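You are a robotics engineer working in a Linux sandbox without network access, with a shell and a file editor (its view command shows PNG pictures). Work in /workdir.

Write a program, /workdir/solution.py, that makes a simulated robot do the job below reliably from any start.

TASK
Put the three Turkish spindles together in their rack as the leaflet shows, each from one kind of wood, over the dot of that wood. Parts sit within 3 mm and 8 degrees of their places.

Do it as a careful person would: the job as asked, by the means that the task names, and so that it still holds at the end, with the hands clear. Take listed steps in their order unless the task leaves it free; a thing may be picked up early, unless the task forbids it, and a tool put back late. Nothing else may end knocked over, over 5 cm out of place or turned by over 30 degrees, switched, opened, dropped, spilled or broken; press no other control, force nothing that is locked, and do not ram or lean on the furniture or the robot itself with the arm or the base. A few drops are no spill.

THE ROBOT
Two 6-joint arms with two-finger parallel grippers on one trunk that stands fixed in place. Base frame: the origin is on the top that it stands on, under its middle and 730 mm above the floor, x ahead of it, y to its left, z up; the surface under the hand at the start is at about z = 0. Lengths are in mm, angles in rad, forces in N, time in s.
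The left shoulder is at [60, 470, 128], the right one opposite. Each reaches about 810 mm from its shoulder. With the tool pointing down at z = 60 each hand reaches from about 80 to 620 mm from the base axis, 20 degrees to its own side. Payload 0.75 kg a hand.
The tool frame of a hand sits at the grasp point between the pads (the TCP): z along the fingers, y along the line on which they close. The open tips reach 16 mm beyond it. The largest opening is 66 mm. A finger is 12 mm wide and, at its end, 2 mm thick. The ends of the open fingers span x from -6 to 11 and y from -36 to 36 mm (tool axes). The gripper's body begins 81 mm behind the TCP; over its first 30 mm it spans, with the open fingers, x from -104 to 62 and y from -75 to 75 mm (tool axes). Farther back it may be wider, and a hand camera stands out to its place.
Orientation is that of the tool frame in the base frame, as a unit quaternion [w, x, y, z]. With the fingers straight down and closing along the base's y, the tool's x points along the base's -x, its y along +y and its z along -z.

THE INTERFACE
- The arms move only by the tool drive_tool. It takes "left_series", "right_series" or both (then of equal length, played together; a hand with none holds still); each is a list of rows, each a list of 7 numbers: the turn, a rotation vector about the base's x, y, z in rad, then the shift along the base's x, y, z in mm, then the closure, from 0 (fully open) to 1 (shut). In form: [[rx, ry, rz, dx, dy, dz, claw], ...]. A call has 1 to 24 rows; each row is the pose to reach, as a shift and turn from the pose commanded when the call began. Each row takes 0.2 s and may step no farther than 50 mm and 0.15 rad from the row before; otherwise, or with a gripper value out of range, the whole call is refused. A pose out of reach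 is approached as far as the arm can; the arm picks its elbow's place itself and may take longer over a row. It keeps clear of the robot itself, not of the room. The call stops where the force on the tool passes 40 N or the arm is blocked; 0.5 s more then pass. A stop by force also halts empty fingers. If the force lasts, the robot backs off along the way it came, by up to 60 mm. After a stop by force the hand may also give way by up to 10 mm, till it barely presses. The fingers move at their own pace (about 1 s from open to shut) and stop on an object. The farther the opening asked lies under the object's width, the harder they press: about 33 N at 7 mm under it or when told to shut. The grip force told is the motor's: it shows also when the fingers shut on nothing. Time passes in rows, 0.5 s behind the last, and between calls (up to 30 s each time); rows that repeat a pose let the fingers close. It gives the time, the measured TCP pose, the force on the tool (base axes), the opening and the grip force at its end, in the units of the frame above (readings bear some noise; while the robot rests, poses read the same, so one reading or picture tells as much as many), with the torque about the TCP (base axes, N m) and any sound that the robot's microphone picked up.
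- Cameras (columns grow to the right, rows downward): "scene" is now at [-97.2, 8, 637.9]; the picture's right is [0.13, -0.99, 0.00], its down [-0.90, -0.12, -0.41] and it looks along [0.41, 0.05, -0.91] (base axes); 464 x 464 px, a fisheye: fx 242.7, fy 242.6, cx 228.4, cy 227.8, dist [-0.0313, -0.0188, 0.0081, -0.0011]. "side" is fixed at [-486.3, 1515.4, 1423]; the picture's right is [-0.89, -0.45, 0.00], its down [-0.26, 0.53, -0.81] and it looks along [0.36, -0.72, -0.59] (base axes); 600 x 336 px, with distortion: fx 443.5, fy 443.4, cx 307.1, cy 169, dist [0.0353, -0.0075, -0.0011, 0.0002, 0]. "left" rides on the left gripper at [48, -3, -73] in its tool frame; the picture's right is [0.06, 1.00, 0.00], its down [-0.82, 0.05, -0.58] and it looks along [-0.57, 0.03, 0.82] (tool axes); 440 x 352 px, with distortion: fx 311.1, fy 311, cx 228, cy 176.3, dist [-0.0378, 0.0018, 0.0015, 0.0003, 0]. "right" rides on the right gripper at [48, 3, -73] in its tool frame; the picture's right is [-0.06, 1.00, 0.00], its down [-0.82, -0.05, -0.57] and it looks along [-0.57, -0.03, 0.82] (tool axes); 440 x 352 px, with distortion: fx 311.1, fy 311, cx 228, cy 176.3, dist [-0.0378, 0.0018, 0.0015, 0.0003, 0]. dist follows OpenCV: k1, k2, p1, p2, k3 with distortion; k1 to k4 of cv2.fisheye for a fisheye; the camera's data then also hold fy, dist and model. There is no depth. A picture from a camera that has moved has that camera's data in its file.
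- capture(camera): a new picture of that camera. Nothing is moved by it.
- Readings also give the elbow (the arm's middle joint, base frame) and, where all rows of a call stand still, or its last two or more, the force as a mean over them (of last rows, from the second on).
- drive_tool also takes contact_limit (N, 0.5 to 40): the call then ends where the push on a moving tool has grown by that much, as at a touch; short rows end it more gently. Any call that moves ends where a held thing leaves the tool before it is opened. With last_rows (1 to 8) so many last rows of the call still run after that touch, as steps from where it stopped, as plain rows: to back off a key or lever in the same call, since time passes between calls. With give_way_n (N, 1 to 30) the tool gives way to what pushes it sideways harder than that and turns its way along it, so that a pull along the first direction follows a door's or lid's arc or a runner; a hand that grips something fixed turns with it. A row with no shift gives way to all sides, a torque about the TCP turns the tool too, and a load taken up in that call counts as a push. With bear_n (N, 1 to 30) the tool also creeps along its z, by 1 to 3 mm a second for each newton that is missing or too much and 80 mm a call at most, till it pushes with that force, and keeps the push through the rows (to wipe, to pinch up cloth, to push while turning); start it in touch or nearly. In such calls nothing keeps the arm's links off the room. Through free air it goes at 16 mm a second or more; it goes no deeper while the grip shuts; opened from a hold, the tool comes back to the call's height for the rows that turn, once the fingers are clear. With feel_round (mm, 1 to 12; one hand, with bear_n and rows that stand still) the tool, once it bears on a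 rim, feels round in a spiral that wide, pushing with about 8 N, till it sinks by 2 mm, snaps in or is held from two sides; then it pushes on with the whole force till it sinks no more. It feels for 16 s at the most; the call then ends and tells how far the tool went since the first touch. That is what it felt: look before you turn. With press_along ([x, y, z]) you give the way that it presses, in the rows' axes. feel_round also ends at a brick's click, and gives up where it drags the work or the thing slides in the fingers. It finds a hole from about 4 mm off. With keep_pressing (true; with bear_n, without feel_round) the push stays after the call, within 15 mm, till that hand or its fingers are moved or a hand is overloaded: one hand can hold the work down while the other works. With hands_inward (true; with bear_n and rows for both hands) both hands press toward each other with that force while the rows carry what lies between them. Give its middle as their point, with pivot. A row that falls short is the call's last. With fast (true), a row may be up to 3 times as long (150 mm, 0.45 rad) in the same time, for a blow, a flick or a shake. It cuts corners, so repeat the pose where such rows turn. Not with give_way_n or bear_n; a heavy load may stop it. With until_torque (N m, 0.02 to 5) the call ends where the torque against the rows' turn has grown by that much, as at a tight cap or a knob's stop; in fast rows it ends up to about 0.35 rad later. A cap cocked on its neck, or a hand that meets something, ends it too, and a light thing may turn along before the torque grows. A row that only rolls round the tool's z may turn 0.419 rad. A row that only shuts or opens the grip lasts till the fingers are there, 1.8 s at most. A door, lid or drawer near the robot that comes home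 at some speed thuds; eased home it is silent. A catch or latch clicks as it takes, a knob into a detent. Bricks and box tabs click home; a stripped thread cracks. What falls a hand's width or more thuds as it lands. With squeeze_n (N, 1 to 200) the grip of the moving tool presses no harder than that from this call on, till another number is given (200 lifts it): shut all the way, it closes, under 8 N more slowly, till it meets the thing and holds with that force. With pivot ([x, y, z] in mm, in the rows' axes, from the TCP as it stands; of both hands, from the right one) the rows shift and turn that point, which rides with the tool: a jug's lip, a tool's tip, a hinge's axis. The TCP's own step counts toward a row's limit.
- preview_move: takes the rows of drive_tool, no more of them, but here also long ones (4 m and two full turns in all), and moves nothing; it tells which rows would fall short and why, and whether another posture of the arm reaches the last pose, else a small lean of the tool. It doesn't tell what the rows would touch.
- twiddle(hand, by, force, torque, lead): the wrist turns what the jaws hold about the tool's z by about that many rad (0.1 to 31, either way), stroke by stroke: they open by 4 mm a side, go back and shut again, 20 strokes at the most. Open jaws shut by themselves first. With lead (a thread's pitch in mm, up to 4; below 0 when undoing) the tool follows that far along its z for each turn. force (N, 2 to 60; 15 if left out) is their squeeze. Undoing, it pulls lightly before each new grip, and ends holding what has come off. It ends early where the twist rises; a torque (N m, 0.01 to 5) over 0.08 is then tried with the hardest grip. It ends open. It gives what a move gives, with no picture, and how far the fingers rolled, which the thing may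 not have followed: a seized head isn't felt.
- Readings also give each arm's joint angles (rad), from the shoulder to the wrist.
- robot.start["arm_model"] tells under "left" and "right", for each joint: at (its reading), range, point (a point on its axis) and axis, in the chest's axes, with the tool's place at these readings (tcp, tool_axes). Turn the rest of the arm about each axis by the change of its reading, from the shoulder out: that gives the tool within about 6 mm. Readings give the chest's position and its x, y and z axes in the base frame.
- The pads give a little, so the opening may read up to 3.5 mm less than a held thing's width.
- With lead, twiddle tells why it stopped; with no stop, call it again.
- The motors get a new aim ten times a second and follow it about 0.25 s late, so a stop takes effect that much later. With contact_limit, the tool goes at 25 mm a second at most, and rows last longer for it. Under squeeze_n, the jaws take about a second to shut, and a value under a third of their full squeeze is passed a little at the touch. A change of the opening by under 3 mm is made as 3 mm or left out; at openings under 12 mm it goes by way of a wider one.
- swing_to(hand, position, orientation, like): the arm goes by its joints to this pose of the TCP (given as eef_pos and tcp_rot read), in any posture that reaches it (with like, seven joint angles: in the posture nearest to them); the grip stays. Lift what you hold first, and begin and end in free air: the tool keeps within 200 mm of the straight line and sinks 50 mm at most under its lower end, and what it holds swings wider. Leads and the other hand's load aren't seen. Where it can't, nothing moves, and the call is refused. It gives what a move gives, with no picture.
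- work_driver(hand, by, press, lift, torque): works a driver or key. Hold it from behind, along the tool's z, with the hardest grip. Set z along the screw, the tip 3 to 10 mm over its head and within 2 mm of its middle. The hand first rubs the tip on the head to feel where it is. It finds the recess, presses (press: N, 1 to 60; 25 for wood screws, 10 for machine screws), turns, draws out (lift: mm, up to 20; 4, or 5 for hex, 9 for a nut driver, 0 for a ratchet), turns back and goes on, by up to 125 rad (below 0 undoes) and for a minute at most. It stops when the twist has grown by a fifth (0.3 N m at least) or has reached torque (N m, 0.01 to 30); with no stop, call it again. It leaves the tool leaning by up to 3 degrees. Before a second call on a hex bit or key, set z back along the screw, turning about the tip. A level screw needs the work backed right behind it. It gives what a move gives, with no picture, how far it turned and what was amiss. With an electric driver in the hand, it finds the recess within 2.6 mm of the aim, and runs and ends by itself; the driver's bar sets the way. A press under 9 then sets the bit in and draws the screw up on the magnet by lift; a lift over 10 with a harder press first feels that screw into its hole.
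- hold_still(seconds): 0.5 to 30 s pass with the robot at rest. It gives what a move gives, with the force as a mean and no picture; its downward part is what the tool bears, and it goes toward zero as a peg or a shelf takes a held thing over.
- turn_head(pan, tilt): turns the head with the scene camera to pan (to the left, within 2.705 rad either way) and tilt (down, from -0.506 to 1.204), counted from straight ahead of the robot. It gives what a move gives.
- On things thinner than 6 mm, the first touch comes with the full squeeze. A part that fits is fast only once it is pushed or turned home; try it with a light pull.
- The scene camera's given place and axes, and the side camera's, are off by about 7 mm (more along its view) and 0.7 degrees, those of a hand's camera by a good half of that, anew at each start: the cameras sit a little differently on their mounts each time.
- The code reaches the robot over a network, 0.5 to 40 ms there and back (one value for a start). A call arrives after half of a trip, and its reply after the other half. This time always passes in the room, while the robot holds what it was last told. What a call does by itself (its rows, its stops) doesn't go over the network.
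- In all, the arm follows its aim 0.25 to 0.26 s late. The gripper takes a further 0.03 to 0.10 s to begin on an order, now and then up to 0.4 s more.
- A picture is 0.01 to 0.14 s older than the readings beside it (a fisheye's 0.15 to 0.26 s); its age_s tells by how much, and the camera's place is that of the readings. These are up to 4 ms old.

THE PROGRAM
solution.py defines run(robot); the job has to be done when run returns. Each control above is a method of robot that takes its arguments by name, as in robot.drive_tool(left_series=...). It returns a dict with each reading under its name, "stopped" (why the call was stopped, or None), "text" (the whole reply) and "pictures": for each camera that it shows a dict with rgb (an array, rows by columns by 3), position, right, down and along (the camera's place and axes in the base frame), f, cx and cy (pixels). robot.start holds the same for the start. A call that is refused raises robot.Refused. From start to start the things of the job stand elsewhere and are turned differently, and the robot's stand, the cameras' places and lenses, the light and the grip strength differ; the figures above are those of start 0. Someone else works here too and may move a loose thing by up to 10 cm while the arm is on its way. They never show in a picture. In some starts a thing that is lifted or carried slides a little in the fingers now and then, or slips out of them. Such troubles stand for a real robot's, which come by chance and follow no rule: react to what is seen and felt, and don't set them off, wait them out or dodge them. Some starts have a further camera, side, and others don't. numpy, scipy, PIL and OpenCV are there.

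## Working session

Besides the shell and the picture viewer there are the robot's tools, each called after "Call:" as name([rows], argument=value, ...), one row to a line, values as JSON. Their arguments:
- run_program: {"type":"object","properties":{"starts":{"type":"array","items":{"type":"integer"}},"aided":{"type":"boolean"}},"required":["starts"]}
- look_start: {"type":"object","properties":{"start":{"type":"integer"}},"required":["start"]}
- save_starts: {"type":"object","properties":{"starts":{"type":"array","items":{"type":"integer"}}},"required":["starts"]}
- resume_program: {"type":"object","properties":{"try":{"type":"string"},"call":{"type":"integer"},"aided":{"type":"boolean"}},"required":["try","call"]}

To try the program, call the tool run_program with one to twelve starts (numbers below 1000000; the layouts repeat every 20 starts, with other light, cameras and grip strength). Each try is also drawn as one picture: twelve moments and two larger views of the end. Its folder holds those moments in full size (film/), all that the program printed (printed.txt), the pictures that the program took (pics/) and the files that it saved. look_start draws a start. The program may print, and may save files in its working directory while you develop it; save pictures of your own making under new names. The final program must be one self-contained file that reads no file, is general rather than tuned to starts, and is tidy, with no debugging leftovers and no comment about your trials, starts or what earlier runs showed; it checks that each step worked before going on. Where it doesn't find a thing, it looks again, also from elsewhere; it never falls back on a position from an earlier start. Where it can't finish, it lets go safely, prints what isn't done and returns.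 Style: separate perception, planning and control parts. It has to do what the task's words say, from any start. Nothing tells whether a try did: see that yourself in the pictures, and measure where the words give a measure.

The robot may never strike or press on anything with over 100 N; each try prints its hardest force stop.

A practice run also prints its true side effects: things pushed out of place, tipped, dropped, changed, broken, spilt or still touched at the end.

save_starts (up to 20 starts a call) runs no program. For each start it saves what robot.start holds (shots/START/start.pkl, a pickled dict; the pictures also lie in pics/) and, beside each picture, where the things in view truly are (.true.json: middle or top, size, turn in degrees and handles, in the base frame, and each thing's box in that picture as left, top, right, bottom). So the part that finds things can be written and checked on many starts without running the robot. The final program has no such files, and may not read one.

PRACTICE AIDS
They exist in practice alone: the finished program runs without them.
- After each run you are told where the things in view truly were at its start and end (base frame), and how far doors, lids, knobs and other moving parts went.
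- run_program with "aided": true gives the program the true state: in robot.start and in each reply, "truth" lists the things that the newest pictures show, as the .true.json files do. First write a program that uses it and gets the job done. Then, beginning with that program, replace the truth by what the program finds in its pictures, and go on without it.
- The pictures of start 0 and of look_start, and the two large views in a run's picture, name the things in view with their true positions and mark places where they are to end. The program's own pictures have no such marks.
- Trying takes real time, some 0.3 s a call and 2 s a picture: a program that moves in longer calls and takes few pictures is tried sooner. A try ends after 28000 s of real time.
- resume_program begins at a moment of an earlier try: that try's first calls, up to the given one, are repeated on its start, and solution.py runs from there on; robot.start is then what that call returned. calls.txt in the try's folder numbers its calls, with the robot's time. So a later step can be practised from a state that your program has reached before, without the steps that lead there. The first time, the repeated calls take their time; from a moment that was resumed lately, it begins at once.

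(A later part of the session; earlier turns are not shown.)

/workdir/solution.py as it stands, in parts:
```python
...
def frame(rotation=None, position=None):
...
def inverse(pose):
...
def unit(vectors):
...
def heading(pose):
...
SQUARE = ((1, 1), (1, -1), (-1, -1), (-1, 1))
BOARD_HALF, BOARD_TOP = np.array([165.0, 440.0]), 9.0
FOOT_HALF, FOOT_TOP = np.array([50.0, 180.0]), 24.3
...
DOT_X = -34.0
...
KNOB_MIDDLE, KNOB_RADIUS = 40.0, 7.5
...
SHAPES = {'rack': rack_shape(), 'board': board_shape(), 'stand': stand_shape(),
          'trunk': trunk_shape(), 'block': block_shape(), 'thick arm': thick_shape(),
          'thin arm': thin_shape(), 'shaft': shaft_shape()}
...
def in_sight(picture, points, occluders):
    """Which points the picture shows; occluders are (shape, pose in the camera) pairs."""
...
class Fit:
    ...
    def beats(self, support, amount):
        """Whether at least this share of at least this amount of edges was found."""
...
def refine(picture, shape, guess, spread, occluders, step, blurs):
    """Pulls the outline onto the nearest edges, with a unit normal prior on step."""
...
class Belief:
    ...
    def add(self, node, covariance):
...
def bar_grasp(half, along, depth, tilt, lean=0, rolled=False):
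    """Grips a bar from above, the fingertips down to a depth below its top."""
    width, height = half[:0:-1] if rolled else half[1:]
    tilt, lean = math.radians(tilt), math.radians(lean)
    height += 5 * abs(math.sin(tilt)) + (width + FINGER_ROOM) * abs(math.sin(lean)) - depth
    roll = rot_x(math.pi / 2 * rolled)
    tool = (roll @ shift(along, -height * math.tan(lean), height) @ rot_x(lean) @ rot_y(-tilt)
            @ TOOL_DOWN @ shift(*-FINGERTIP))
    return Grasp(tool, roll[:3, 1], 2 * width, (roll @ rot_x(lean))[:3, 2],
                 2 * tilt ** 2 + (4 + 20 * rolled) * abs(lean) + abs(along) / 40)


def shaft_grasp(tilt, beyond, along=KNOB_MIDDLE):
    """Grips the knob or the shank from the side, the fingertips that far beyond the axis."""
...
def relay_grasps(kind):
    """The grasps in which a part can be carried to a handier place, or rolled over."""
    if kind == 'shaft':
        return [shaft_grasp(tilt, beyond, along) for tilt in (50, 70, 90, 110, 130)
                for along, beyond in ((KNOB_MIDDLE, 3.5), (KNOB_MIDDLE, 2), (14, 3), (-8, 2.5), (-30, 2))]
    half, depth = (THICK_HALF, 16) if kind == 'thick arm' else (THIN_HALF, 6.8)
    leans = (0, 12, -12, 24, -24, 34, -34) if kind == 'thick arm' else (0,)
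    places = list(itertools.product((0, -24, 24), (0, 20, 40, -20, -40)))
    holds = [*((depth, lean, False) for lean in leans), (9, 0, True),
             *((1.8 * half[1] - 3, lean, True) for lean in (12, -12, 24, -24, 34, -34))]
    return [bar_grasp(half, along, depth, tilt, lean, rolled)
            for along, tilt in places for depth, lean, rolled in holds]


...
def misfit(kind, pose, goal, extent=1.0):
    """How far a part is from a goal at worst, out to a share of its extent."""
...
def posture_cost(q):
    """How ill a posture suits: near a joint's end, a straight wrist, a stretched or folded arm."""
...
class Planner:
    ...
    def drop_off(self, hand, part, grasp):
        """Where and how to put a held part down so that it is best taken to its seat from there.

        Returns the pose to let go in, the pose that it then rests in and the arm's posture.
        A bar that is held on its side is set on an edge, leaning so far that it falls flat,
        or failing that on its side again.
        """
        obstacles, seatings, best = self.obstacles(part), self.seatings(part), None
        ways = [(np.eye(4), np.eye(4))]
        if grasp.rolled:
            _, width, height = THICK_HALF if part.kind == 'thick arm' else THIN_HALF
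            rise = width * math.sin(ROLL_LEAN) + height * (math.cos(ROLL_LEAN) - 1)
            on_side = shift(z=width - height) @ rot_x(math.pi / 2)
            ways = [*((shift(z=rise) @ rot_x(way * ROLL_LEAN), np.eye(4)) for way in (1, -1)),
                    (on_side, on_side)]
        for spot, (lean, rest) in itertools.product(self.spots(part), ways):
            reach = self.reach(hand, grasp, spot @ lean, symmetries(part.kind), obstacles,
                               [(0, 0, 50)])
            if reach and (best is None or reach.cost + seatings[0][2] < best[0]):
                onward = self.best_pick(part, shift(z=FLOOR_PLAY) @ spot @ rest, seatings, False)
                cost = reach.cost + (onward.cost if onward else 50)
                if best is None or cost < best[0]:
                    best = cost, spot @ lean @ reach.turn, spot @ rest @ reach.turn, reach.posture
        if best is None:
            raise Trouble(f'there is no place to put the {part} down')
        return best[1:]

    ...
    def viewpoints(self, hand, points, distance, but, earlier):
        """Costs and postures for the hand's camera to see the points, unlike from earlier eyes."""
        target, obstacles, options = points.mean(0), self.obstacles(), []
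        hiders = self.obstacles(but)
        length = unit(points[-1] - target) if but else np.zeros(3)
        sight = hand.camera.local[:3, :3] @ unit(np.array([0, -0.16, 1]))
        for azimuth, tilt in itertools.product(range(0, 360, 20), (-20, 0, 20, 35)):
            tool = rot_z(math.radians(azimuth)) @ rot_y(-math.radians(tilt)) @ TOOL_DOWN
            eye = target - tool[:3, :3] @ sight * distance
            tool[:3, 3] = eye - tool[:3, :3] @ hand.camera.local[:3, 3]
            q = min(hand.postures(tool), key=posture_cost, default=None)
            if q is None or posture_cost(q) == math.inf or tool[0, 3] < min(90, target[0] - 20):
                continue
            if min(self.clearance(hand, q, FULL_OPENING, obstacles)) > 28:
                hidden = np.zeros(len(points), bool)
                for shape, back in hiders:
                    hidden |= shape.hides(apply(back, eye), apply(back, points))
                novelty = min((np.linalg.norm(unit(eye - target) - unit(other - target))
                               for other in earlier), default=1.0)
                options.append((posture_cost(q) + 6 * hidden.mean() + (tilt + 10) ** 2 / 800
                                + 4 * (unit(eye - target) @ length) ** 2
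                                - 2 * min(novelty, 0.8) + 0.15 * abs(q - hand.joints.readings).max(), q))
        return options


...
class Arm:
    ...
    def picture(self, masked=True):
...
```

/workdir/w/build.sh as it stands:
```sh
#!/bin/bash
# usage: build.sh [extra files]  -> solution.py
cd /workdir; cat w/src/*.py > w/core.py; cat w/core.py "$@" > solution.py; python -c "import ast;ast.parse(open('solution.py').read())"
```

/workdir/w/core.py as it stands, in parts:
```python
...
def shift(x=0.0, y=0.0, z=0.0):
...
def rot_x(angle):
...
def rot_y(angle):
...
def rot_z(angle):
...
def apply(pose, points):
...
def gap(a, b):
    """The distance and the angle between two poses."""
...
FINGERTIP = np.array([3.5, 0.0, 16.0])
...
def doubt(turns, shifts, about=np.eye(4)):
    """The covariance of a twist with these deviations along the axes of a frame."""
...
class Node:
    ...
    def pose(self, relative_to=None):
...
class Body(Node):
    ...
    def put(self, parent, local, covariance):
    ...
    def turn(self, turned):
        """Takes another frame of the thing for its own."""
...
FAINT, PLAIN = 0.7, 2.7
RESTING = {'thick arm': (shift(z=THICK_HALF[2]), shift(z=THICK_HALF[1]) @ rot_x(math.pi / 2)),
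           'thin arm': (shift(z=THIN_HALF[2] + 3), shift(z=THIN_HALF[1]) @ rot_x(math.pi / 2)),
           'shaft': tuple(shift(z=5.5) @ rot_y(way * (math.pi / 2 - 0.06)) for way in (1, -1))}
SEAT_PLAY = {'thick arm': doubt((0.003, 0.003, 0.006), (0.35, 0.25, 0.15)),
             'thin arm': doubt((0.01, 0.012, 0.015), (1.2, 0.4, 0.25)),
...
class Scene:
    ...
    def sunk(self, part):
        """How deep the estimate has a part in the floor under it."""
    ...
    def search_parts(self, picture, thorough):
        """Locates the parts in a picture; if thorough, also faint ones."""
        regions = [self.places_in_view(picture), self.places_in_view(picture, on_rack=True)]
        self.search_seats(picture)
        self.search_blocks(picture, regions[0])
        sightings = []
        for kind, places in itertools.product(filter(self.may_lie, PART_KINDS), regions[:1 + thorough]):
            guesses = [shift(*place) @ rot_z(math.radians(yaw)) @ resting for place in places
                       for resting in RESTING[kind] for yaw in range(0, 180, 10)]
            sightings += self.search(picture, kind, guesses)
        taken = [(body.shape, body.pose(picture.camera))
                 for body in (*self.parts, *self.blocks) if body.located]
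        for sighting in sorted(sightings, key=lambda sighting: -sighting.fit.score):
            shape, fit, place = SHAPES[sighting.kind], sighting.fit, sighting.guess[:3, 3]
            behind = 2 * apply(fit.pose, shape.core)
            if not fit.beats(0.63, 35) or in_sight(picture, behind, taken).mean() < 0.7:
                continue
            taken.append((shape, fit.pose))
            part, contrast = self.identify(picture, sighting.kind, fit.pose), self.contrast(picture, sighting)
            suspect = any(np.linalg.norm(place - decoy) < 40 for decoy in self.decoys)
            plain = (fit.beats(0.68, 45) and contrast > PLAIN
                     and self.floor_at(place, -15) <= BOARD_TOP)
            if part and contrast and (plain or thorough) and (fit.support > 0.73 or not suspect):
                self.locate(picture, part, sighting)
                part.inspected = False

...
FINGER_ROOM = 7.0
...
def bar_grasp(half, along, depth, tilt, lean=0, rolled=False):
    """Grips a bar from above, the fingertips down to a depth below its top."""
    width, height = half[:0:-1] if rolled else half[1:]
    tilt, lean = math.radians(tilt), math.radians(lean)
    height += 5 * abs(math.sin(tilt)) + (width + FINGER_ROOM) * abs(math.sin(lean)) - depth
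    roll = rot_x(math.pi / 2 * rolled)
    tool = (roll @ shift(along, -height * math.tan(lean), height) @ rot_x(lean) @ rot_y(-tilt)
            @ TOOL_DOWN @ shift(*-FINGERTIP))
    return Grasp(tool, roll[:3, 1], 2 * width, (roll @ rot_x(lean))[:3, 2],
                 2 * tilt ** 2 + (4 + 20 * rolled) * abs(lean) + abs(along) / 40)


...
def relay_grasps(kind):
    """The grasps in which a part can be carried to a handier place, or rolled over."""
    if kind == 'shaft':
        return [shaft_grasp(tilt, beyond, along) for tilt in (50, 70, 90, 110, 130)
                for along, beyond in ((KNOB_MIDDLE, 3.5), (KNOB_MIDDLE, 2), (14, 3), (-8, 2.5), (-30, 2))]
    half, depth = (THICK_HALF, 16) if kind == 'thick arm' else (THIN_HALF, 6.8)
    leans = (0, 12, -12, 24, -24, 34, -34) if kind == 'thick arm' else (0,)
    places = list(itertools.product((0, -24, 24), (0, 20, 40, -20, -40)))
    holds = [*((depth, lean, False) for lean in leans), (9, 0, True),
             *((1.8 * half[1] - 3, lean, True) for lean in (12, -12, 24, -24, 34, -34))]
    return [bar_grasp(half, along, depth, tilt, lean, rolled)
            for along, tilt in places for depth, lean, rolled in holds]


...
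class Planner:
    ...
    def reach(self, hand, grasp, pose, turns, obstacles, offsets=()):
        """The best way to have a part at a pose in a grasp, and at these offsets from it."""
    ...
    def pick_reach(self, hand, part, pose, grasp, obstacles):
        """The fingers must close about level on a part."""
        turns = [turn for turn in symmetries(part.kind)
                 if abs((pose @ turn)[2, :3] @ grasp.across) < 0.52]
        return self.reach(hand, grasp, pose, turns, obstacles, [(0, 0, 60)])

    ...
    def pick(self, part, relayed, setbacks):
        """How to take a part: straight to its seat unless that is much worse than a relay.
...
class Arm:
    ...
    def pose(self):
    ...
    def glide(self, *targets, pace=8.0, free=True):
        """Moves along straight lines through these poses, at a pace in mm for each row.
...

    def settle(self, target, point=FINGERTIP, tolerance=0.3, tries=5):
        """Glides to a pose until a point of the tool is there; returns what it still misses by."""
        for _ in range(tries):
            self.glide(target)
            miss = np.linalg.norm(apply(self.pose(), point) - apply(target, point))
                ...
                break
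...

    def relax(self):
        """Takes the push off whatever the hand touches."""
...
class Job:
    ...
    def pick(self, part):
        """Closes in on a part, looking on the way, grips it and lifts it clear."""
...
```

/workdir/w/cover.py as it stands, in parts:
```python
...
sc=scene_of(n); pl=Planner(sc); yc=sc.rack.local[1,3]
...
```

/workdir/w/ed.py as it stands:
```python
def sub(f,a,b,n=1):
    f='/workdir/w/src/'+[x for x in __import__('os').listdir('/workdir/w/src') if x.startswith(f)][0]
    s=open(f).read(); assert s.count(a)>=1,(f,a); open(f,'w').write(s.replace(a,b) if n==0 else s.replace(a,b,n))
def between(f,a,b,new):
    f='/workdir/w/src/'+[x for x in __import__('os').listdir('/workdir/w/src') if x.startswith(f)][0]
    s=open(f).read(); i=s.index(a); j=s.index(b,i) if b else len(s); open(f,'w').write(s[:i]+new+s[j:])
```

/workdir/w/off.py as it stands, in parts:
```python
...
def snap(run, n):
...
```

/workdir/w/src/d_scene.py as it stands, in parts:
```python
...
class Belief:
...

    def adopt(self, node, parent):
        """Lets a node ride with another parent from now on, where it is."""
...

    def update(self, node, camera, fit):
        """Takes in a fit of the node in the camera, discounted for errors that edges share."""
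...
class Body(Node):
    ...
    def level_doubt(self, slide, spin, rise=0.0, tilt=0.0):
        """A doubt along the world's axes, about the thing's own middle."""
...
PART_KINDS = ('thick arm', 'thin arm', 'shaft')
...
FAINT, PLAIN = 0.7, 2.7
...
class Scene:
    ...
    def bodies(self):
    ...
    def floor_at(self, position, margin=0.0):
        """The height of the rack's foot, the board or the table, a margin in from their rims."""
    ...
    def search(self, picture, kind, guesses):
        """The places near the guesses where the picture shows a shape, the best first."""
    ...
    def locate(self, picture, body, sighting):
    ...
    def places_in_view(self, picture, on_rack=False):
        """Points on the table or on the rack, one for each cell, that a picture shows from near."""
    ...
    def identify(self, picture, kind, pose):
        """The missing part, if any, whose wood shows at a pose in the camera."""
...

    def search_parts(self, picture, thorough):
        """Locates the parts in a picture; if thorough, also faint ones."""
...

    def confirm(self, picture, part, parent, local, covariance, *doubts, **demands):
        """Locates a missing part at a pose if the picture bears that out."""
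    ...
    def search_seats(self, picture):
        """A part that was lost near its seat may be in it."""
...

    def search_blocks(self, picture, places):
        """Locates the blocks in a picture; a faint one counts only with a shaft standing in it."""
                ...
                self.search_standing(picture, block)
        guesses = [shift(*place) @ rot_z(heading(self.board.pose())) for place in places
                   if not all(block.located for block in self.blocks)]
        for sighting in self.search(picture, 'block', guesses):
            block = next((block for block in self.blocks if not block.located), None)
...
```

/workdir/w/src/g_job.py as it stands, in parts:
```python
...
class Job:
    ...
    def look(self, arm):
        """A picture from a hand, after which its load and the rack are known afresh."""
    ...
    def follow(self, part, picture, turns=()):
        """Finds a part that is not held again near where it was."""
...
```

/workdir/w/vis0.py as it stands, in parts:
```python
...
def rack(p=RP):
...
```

View /workdir/w/a.png

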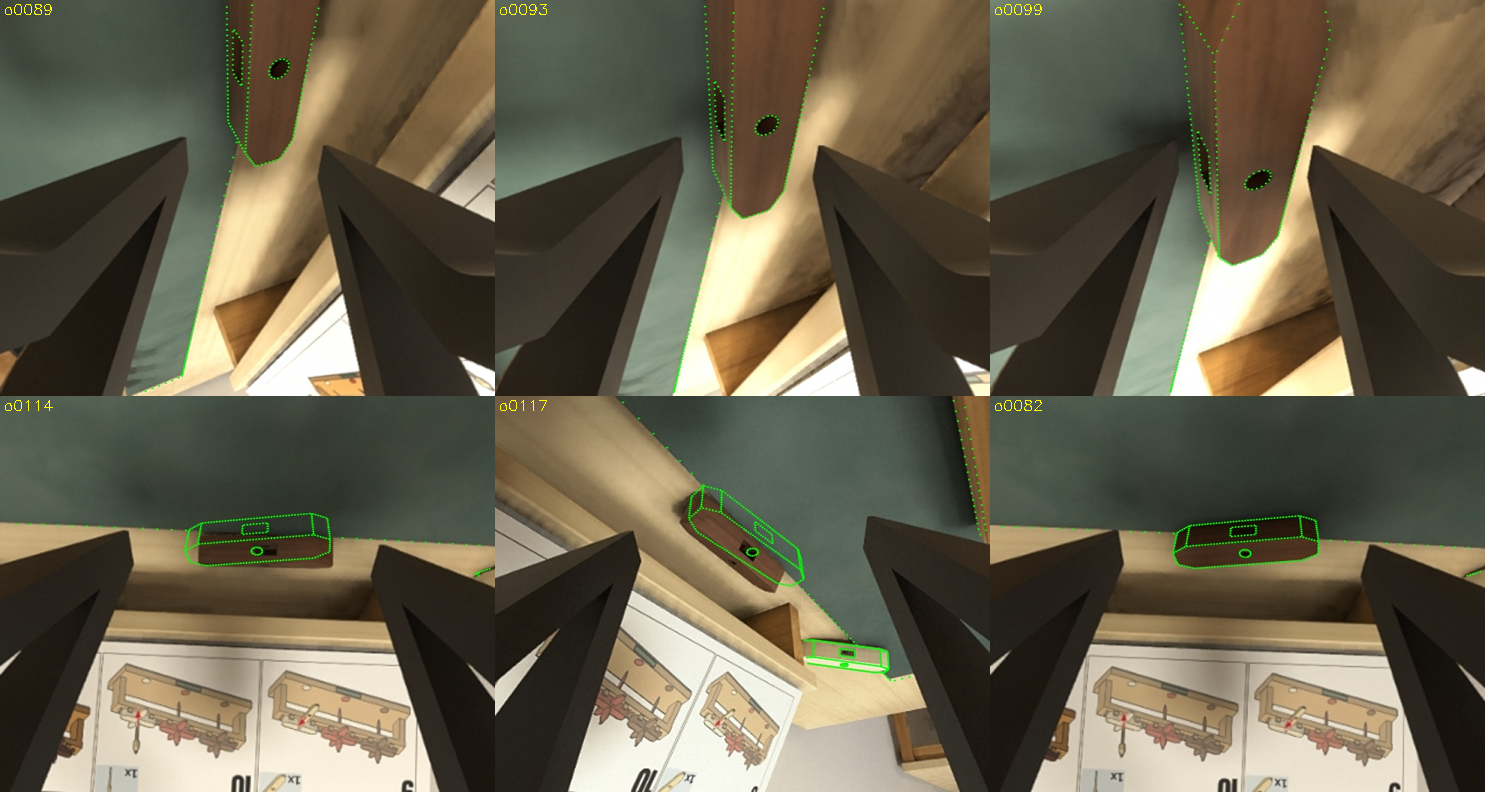

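```bash
cd /workdir/w; cat > e3.py <<'EOF'
import sys; sys.path.insert(0,'/workdir/w')
from ed import *
between('f','    def settle(','    def relax(','''    def settle(self, target, point=FINGERTIP, tolerance=0.3):
        """Glides to a pose until a point of the tool is there, more lenient with each try."""
        for leniency in (1, 1.15, 1.35, 1.6, 1.9, 2.3, 2.8, math.inf):
            self.glide(target)
            miss = np.linalg.norm(apply(self.pose(), point) - apply(target, point))
            if max(miss / tolerance, gap(self.pose(), target)[1] / 0.006) < leniency:
                return miss

''')
sub('e',"(width + FINGER_ROOM) * abs(math.sin(lean))","(width + 2) * abs(math.sin(lean))")
between('e',"    leans = (0, 12,","    return [bar_grasp(half, along, depth, tilt, lean, rolled)",'''    leans = (12, 24, 30) if kind == 'thick arm' else (9, 16)
    places = list(itertools.product((0, -24, 24), (0, 20, 40, -20, -40)))
    holds = [(depth, 0, False), (9, 0, True)]
    for way in (1, -1):
        holds += [(depth, way * lean, False) for lean in leans]
        holds += [(1.8 * half[1] - 3, way * lean, True) for lean in (12, 24, 34)]
''')
sub('e',"(4 + 20 * rolled) * abs(lean)","(50 * height_share + 20 * rolled) * abs(lean)") if 0 else None
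sub('e','''                 if abs((pose @ turn)[2, :3] @ grasp.across) < 0.52]''','''                 if abs((pose @ turn)[2, :3] @ grasp.across) < 0.72
                 and abs((pose @ turn @ grasp.tool)[2, 1]) < 0.6]''')
between('d',"RESTING = {","SEAT_PLAY","""RESTING = {'thick arm': [shift(z=z) @ rot_x(roll) for z, roll in
                         ((10, 0), (11, math.pi / 2), (14, 0.55), (14, -0.55))],
           'thin arm': [shift(z=z) @ rot_x(roll) for z, roll in
                        ((7, 0), (8, math.pi / 2), (7.5, 0.55), (7.5, -0.55))],
           'shaft': [shift(z=5.5) @ rot_y(way * (math.pi / 2 - 0.06)) for way in (1, -1)]}
""")
sub('d',"for resting in RESTING[kind] for yaw in range(0, 180, 10)]","for resting in RESTING[kind][:4 if thorough else 2] for yaw in range(0, 180, 10)]")
EOF
python e3.py; ./build.sh w/dev.py w/main.py; python research.py 019_start149 117 160 1
```

```text
from 117 missing ['walnut thick arm']
120 4.4s []
123 3.2s []
126 3.3s [('walnut thick arm', array([511.,  24.,  13.]), array([0.  , 0.55, 0.83]), array([512.,  21.,  14.]))]
```

```bash
cd /workdir/w; cat > t16.py <<'EOF'
from off import *
job=snap('019_start149',117); sc=job.scene; pl=job.planner; p=sc.parts[0]
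for roll in (0.57,-0.57):
  for x in (511,):
    p.put(sc.world,shift(x,24,14)@rot_z(math.radians(-88))@rot_x(roll),doubt(0.01,1)); print(p.pose()[:3,2], sc.sunk(p))
    try: k=pl.pick(p,False,0); print(k.side,k.relay,k.cost,k.grasp.rolled,k.grasp.room,(p.pose()@k.reach.turn@k.grasp.tool)[:3,2])
    except Trouble as e: print(e)
job=snap('019_start151',1400); sc=job.scene; pl=job.planner; p=sc.parts[1]; print(p.pose(),p.located)
try: k=pl.pick(p,False,0); print(k.side,k.relay,k.cost,k.grasp.rolled,k.grasp.room,(p.pose()@k.reach.turn@k.grasp.tool)[:3,2])
except Trouble as e: print(e)
EOF
python t16.py; cat cover.py
```

```text
[-0.54 -0.02  0.84] 0.35496228769634897
no hand can take the walnut thick arm where it lies
[0.54 0.02 0.84] 0.35496228769634897
no hand can take the walnut thick arm where it lies
[[  0.04  -1.    -0.   233.34]
 [  1.     0.04  -0.   -34.35]
 [  0.    -0.     1.    12.41]
 [  0.     0.     0.     1.  ]] True
left True 1.2538300843570662 False 7.0 [ 0.28 -0.01 -0.96]
from plantest import *
kind=sys.argv[1]; n=int(sys.argv[2]); N=int(sys.argv[3]); rng=np.random.default_rng(n)
sc=scene_of(n); pl=Planner(sc); yc=sc.rack.local[1,3]
for h in sc.hands.values(): h.moved_to(joint_solutions(h.side,shift(260,-440*MIRROR[h.side],300)@TOOL_DOWN)[0])
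part=[p for p in sc.parts if p.kind==kind and p.wood=='walnut'][0]
for p in sc.spindle('walnut'):
    if p is part: break
    p.put(sc.rack,sc.seat(p),np.zeros((6,6)))
bad=0;done=0
while done<N:
    x,y,yaw=rng.uniform(20,500),yc+rng.uniform(-480,480),rng.uniform(0,360); k=rng.integers(2)
    P=shift(x,y,sc.floor_at((x,y,0)))@rot_z(math.radians(yaw))@RESTING[kind][k]
    if kind=='thin arm' and k==0: P=shift(z=-3)@P
    pts=apply(P,np.vstack([part.shape.corners,part.shape.core]))
    if len({sc.floor_at(c) for c in pts})>1: continue
    if pl.room(np.c_[pts+(0,0,2.5),np.zeros(len(pts))],pl.obstacles(part)).min()<-0.2: continue
    part.put(sc.world,P,np.zeros((6,6))); done+=1
    v=any(pl.viewpoints(h,apply(P,part.shape.core),d,part,[]) for d in (190,240,290) for h in sc.hands.values())
    t0=time.time()
    try:
        pk=pl.pick(part,False,0); h=sc.hands[pk.side]; h.opening=pk.grasp.opening
        _,q=pl.hover(h,P@pk.reach.turn@shift(*pk.grasp.way_off*45)@pk.grasp.tool,pk.reach.posture); pl.route(h,q); r=''
        if pk.relay:
            part.turn(pk.reach.turn); part.put(h.tool,inverse(pk.grasp.tool),0.); pl.drop_off(h,part,pk.grasp.as_held(part))
    except Trouble as e: r=str(e)
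    if r or not v: bad+=1; print('%4.0f %4.0f yaw %3.0f k%d z%.0f view %s %s %.0fs'%(x,y-yc,yaw,k,P[2,3],v,r,time.time()-t0))
print(kind,'bad',bad,'of',N)
```

```bash
cd /workdir/w; cat > e4.py <<'EOF'
import sys; sys.path.insert(0,'/workdir/w')
from ed import *
sub('e',"2 * tilt ** 2 + (4 + 20 * rolled) * abs(lean) + abs(along) / 40","2 * tilt ** 2 + (40 / half[2] + 20 * rolled) * abs(lean) + abs(along) / 40")
EOF
python e4.py; ./build.sh; awk 'length>100 {print FILENAME": "FNR": "$0}' src/*; cat > unused.py <<'EOF'
import ast,re,collections
s=open('/workdir/solution.py').read(); t=ast.parse(s)
names=set()
for n in ast.walk(t):
    if isinstance(n,(ast.FunctionDef,ast.ClassDef)): names.add(n.name)
    if isinstance(n,ast.Name) and isinstance(n.ctx,ast.Store): names.add(n.id)
    if isinstance(n,ast.Attribute) and isinstance(n.ctx,ast.Store): names.add(n.attr)
    if isinstance(n,ast.alias): names.add(n.name)
print([n for n in names if len(re.findall(r'\b'+n+r'\b',s))<2])
for f in ast.walk(t):
    if isinstance(f,ast.FunctionDef):
        st={n.id for n in ast.walk(f) if isinstance(n,ast.Name) and isinstance(n.ctx,ast.Store)}|{a.arg for a in f.args.args}
        ld={n.id for n in ast.walk(f) if isinstance(n,ast.Name) and isinstance(n.ctx,ast.Load)}
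        if st-ld-{'_','self'}: print(f.name,st-ld-{'_','self'})
EOF
python unused.py
```

```text
src/c_vision.py: 58:         """The redness, yellowness and brightness, as logarithms, at points of the camera's frame."""
src/c_vision.py: 211:             scatter = random.normal(size=around.shape) * np.minimum(0.7 * blur / pixels_per_step, 0.5)
src/c_vision.py: 217:     return best and refine(picture, shape, guess, spread, occluders, best.step, (1.2, 0.9, 0.7, 0.7))
src/d_scene.py: 193:         return doubt((askew, pivot, askew), (slide, 0.2, slide), inverse(self.local) @ shift(*FINGERTIP))
src/d_scene.py: 340:         ring = np.array([(DOT_X + 5 * math.cos(a), 5 * math.sin(a), FOOT_TOP + 0.5) for a in range(6)])
src/d_scene.py: 358:         The doubts and turns are ways in which it may have moved; their evidence counts by the credit.
src/d_scene.py: 473:         for kind, places in itertools.product(filter(self.may_lie, PART_KINDS), regions[:1 + thorough]):
src/d_scene.py: 475:                        for resting in RESTING[kind][:4 if thorough else 2] for yaw in range(0, 180, 10)]
src/d_scene.py: 485:             part, contrast = self.identify(picture, sighting.kind, fit.pose), self.contrast(picture, sighting)
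src/e_plan.py: 109:                 for along, beyond in ((KNOB_MIDDLE, 3.5), (KNOB_MIDDLE, 2), (14, 3), (-8, 2.5), (-30, 2))]
src/e_plan.py: 162:         things = [(body.shape, inverse(body.pose())) for body in self.scene.bodies() if body not in but]
src/e_plan.py: 261:         options = [(side, grasp, grasp.cost + reach.cost) for side, grasp, reach in options if reach]
src/e_plan.py: 307:         for x, y, yaw in itertools.product((112, 136, 210), range(-225, 301, 75), range(0, 180, 45)):
src/e_plan.py: 309:             floors = {self.scene.floor_at(apply(pose, (a, b, 0))) for a in (-55, 55) for b in (-30, 30)}
src/e_plan.py: 424:                                 - 2 * min(novelty, 0.8) + 0.15 * abs(q - hand.joints.readings).max(), q))
src/f_arm.py: 63:         """Goes to a posture straight by the joints, in legs that the tool's path barely bends in."""
src/g_job.py: 230:             if not self.follow(part, self.look(arm)) or misfit(part.kind, part.pose(), planned) > 12:
src/g_job.py: 268:         part.put(self.scene.world, rest, part.level_doubt(6 if arm.grasp.rolled else 2, 0.04, 1.5, 0.008))
src/g_job.py: 379:         """Takes a step and tells whether it worked; after a trouble, both hands get into free air."""
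['numpy', 'run', 'adopt']
suits {'votes'}
read_dots {'votes'}
```

```bash
cd /workdir/w; cat > e5.py <<'EOF'
import sys; sys.path.insert(0,'/workdir/w')
from ed import *
between('d','    def adopt(','    def update(','')
sub('c','"""The redness, yellowness and brightness, as logarithms, at points of the camera\'s frame."""','"""The log redness, yellowness and brightness at points of the camera\'s frame."""')
sub('c','''            scatter = random.normal(size=around.shape) * np.minimum(0.7 * blur / pixels_per_step, 0.5)
            steps = np.vstack([best, around + scatter @ axes.T])''','''            scatter = np.minimum(0.7 * blur / pixels_per_step, 0.5)
            steps = np.vstack([best, around + (random.normal(size=around.shape) * scatter) @ axes.T])'''.replace("            steps = np.vstack([best, around + (random.normal(size=around.shape) * scatter) @ axes.T])","            around = around + (random.normal(size=around.shape) * scatter) @ axes.T\n            steps = np.vstack([best, around])"))
sub('c',"    return best and refine(picture, shape, guess, spread, occluders, best.step, (1.2, 0.9, 0.7, 0.7))","    if best is None:\n        return None\n    return refine(picture, shape, guess, spread, occluders, best.step, (1.2, 0.9, 0.7, 0.7))")
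sub('d',"        return doubt((askew, pivot, askew), (slide, 0.2, slide), inverse(self.local) @ shift(*FINGERTIP))","        pads = inverse(self.local) @ shift(*FINGERTIP)\n        return doubt((askew, pivot, askew), (slide, 0.2, slide), pads)")
sub('d',"        ring = np.array([(DOT_X + 5 * math.cos(a), 5 * math.sin(a), FOOT_TOP + 0.5) for a in range(6)])","        ring = np.array([(DOT_X + 5 * math.cos(a), 5 * math.sin(a), FOOT_TOP + 0.5)\n                         for a in range(6)])")
sub('d',"The doubts and turns are ways in which it may have moved; their evidence counts by the credit.","Doubts and turns are ways in which it may have moved; their evidence counts by the credit.")
between('d','    def search_parts(','    def confirm(','''    def sightings(self, picture, thorough):
        """What may be missing parts lying about; if thorough, also askew or on the rack."""
        found = []
        for kind in filter(self.may_lie, PART_KINDS):
            restings = RESTING[kind] if thorough else RESTING[kind][:2]
            for on_rack in {False, thorough}:
                guesses = [shift(*place) @ rot_z(math.radians(yaw)) @ resting
                           for place in self.places_in_view(picture, on_rack)
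                           for resting in restings for yaw in range(0, 180, 10)]
                found += self.search(picture, kind, guesses)
        return sorted(found, key=lambda sighting: -sighting.fit.score)

    def search_parts(self, picture, thorough):
        """Locates the missing parts that a picture shows plainly; if thorough, also faint ones."""
        self.search_seats(picture)
        self.search_blocks(picture)
        taken = [(body.shape, body.pose(picture.camera))
                 for body in (*self.parts, *self.blocks) if body.located]
        for sighting in self.sightings(picture, thorough):
            shape, fit, place = SHAPES[sighting.kind], sighting.fit, sighting.guess[:3, 3]
            behind = 2 * apply(fit.pose, shape.core)
            if not fit.beats(0.63, 35) or in_sight(picture, behind, taken).mean() < 0.7:
                continue
            taken.append((shape, fit.pose))
            part = self.identify(picture, sighting.kind, fit.pose)
            contrast = self.contrast(picture, sighting)
            suspect = any(np.linalg.norm(place - decoy) < 40 for decoy in self.decoys)
            plain = (fit.beats(0.68, 45) and contrast > PLAIN
                     and self.floor_at(place, -15) <= BOARD_TOP)
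            if part and contrast and (plain or thorough) and (fit.support > 0.73 or not suspect):
                self.locate(picture, part, sighting)
                part.inspected = False

''')
sub('d',"def search_blocks(self, picture, places):","def search_blocks(self, picture):")
sub('d','''        guesses = [shift(*place) @ rot_z(heading(self.board.pose())) for place in places
                   if not all(block.located for block in self.blocks)]
''','''        if all(block.located for block in self.blocks):
            return
        guesses = [shift(*place) @ rot_z(heading(self.board.pose()))
                   for place in self.places_in_view(picture)]
''')
sub('e','''        return [shaft_grasp(tilt, beyond, along) for tilt in (50, 70, 90, 110, 130)
                for along, beyond in ((KNOB_MIDDLE, 3.5), (KNOB_MIDDLE, 2), (14, 3), (-8, 2.5), (-30, 2))]''','''        holds = ((KNOB_MIDDLE, 3.5), (KNOB_MIDDLE, 2), (14, 3), (-8, 2.5), (-30, 2))
        return [shaft_grasp(tilt, beyond, along) for tilt in (50, 70, 90, 110, 130)
                for along, beyond in holds]''')
sub('e',"        things = [(body.shape, inverse(body.pose())) for body in self.scene.bodies() if body not in but]","        things = [(body.shape, inverse(body.pose()))\n                  for body in self.scene.bodies() if body not in but]")
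sub('e',"        options = [(side, grasp, grasp.cost + reach.cost) for side, grasp, reach in options if reach]","        options = [(side, grasp, grasp.cost + reach.cost)\n                   for side, grasp, reach in options if reach]")
sub('e','''        for x, y, yaw in itertools.product((112, 136, 210), range(-225, 301, 75), range(0, 180, 45)):
''','''        xs, ys, yaws = (112, 136, 210), range(-225, 301, 75), range(0, 180, 45)
        for x, y, yaw in itertools.product(xs, ys, yaws):
''')
sub('e',"            floors = {self.scene.floor_at(apply(pose, (a, b, 0))) for a in (-55, 55) for b in (-30, 30)}","            floors = {self.scene.floor_at(apply(pose, (55 * a, 30 * b, 0))) for a, b in SQUARE}")
between('e',"                options.append((posture_cost(q) + 6","        return options",'''                cost = (posture_cost(q) + 6 * hidden.mean() + (tilt + 10) ** 2 / 800
                        + 4 * (unit(eye - target) @ length) ** 2 - 2 * min(novelty, 0.8)
                        + 0.15 * abs(q - hand.joints.readings).max())
                options.append((cost, q))
''')
sub('f','"""Goes to a posture straight by the joints, in legs that the tool\'s path barely bends in."""','"""Goes to a posture straight by the joints, in legs that barely bend the tool\'s path."""')
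sub('g',"            if not self.follow(part, self.look(arm)) or misfit(part.kind, part.pose(), planned) > 12:","            seen = self.follow(part, self.look(arm))\n            if not seen or misfit(part.kind, part.pose(), planned) > 12:")
sub('g',"        part.put(self.scene.world, rest, part.level_doubt(6 if arm.grasp.rolled else 2, 0.04, 1.5, 0.008))","        slide = 6 if arm.grasp.rolled else 2\n        part.put(self.scene.world, rest, part.level_doubt(slide, 0.04, 1.5, 0.008))")
sub('g','"""Takes a step and tells whether it worked; after a trouble, both hands get into free air."""','"""Takes a step and tells whether it worked; after a trouble, the hands draw back."""')
EOF
python e5.py; ./build.sh; awk 'length>100 {print FILENAME": "FNR": "$0}' src/*; python unused.py; wc -l ../solution.py; python research.py 019_start149 117 130 1; grep -n "def suits" -A3 src/d_scene.py; sed -n '/def search(self, near/,/def look(self/p' src/g_job.py
```

```text
['run', 'numpy']
suits {'votes'}
read_dots {'votes'}
2210 ../solution.py
from 117 missing ['walnut thick arm']
120 4.1s []
123 3.3s []
126 3.3s [('walnut thick arm', array([511.,  24.,  13.]), array([0.  , 0.55, 0.83]), array([512.,  21.,  14.]))]
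143:    def suits(self, votes):
144-        """Whether something with these wood votes can be this thing."""
145-        return True
146-
--
174:    def suits(self, votes):
175-        return votes[WOODS.index(self.wood)] >= max(votes.max() - 1, 0)
176-
177-    def rest_doubts(self):
    def search(self, near=None):
        """Searches the table for the missing parts, in ever wider rounds and at last afresh."""
        scene, eyes, board = self.scene, [], self.scene.board.pose()

        def grid(xs, far):
            return [apply(board, (x, y, 0)) for x in xs for y in range(-far, far + 1, 150)]

        inner, outer = grid((-85, 85), 375), grid((-190, 0, 160), 450)
        rim = grid((-310, 290), 525)
        if near is None:
            near = apply(board, (0, 900, 0))
            rounds = ((inner, False), (outer, True), (rim, True))
        else:
            rounds = (([near * (1, 1, 0)] * 2, True), (outer + rim, True))
        if any(self.scan(aims, near, eyes, thorough) for aims, thorough in rounds):
            return
        for body in (*scene.parts, *scene.blocks):
            body.located &= body.parent not in (scene.world, *scene.blocks)
        if not any(self.scan(aims, near, eyes, True) for aims in (grid((-130, 110), 375), inner)):
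            raise Trouble('a part is not to be seen')

    def scan(self, aims, near, eyes, thorough):
        """Looks at places on the table, from a point outward; tells if all parts are now found.

        What a thorough scan finds may be faint, so it gets a close look at once.
        """
        patch = np.array([(x, y, 20) for x in (-60, 0, 60) for y in (-60, 0, 60)])
        for aim in sorted(aims, key=lambda aim: np.linalg.norm(aim - near)):
            missing = [part for part in self.scene.parts if not part.located]
            if arm := self.view(aim + patch, 310, eyes):
                self.scene.search_parts(self.look(arm), thorough)
            for part in missing:
                if thorough and part.located:
                    self.attempt(self.inspect, part)
            if all(part.located for part in missing):
                return True
        return False

    def look(self, arm):
```

```bash
cd /workdir/w; ./build.sh; cp core.py core020.py; tail -12 ../solution.py
```

```text
            self.attempt(self.park, arm)
        for wood in WOODS:
            if part := self.next_of(wood):
                print(f'Not done: the {wood} spindle, from its {part.kind} on.')


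def run(robot):
    job = Job(robot)
    if any(job.attempt(job.get_ready) for _ in range(3)):
        job.assemble()
        job.check_again()
    job.finish()
```

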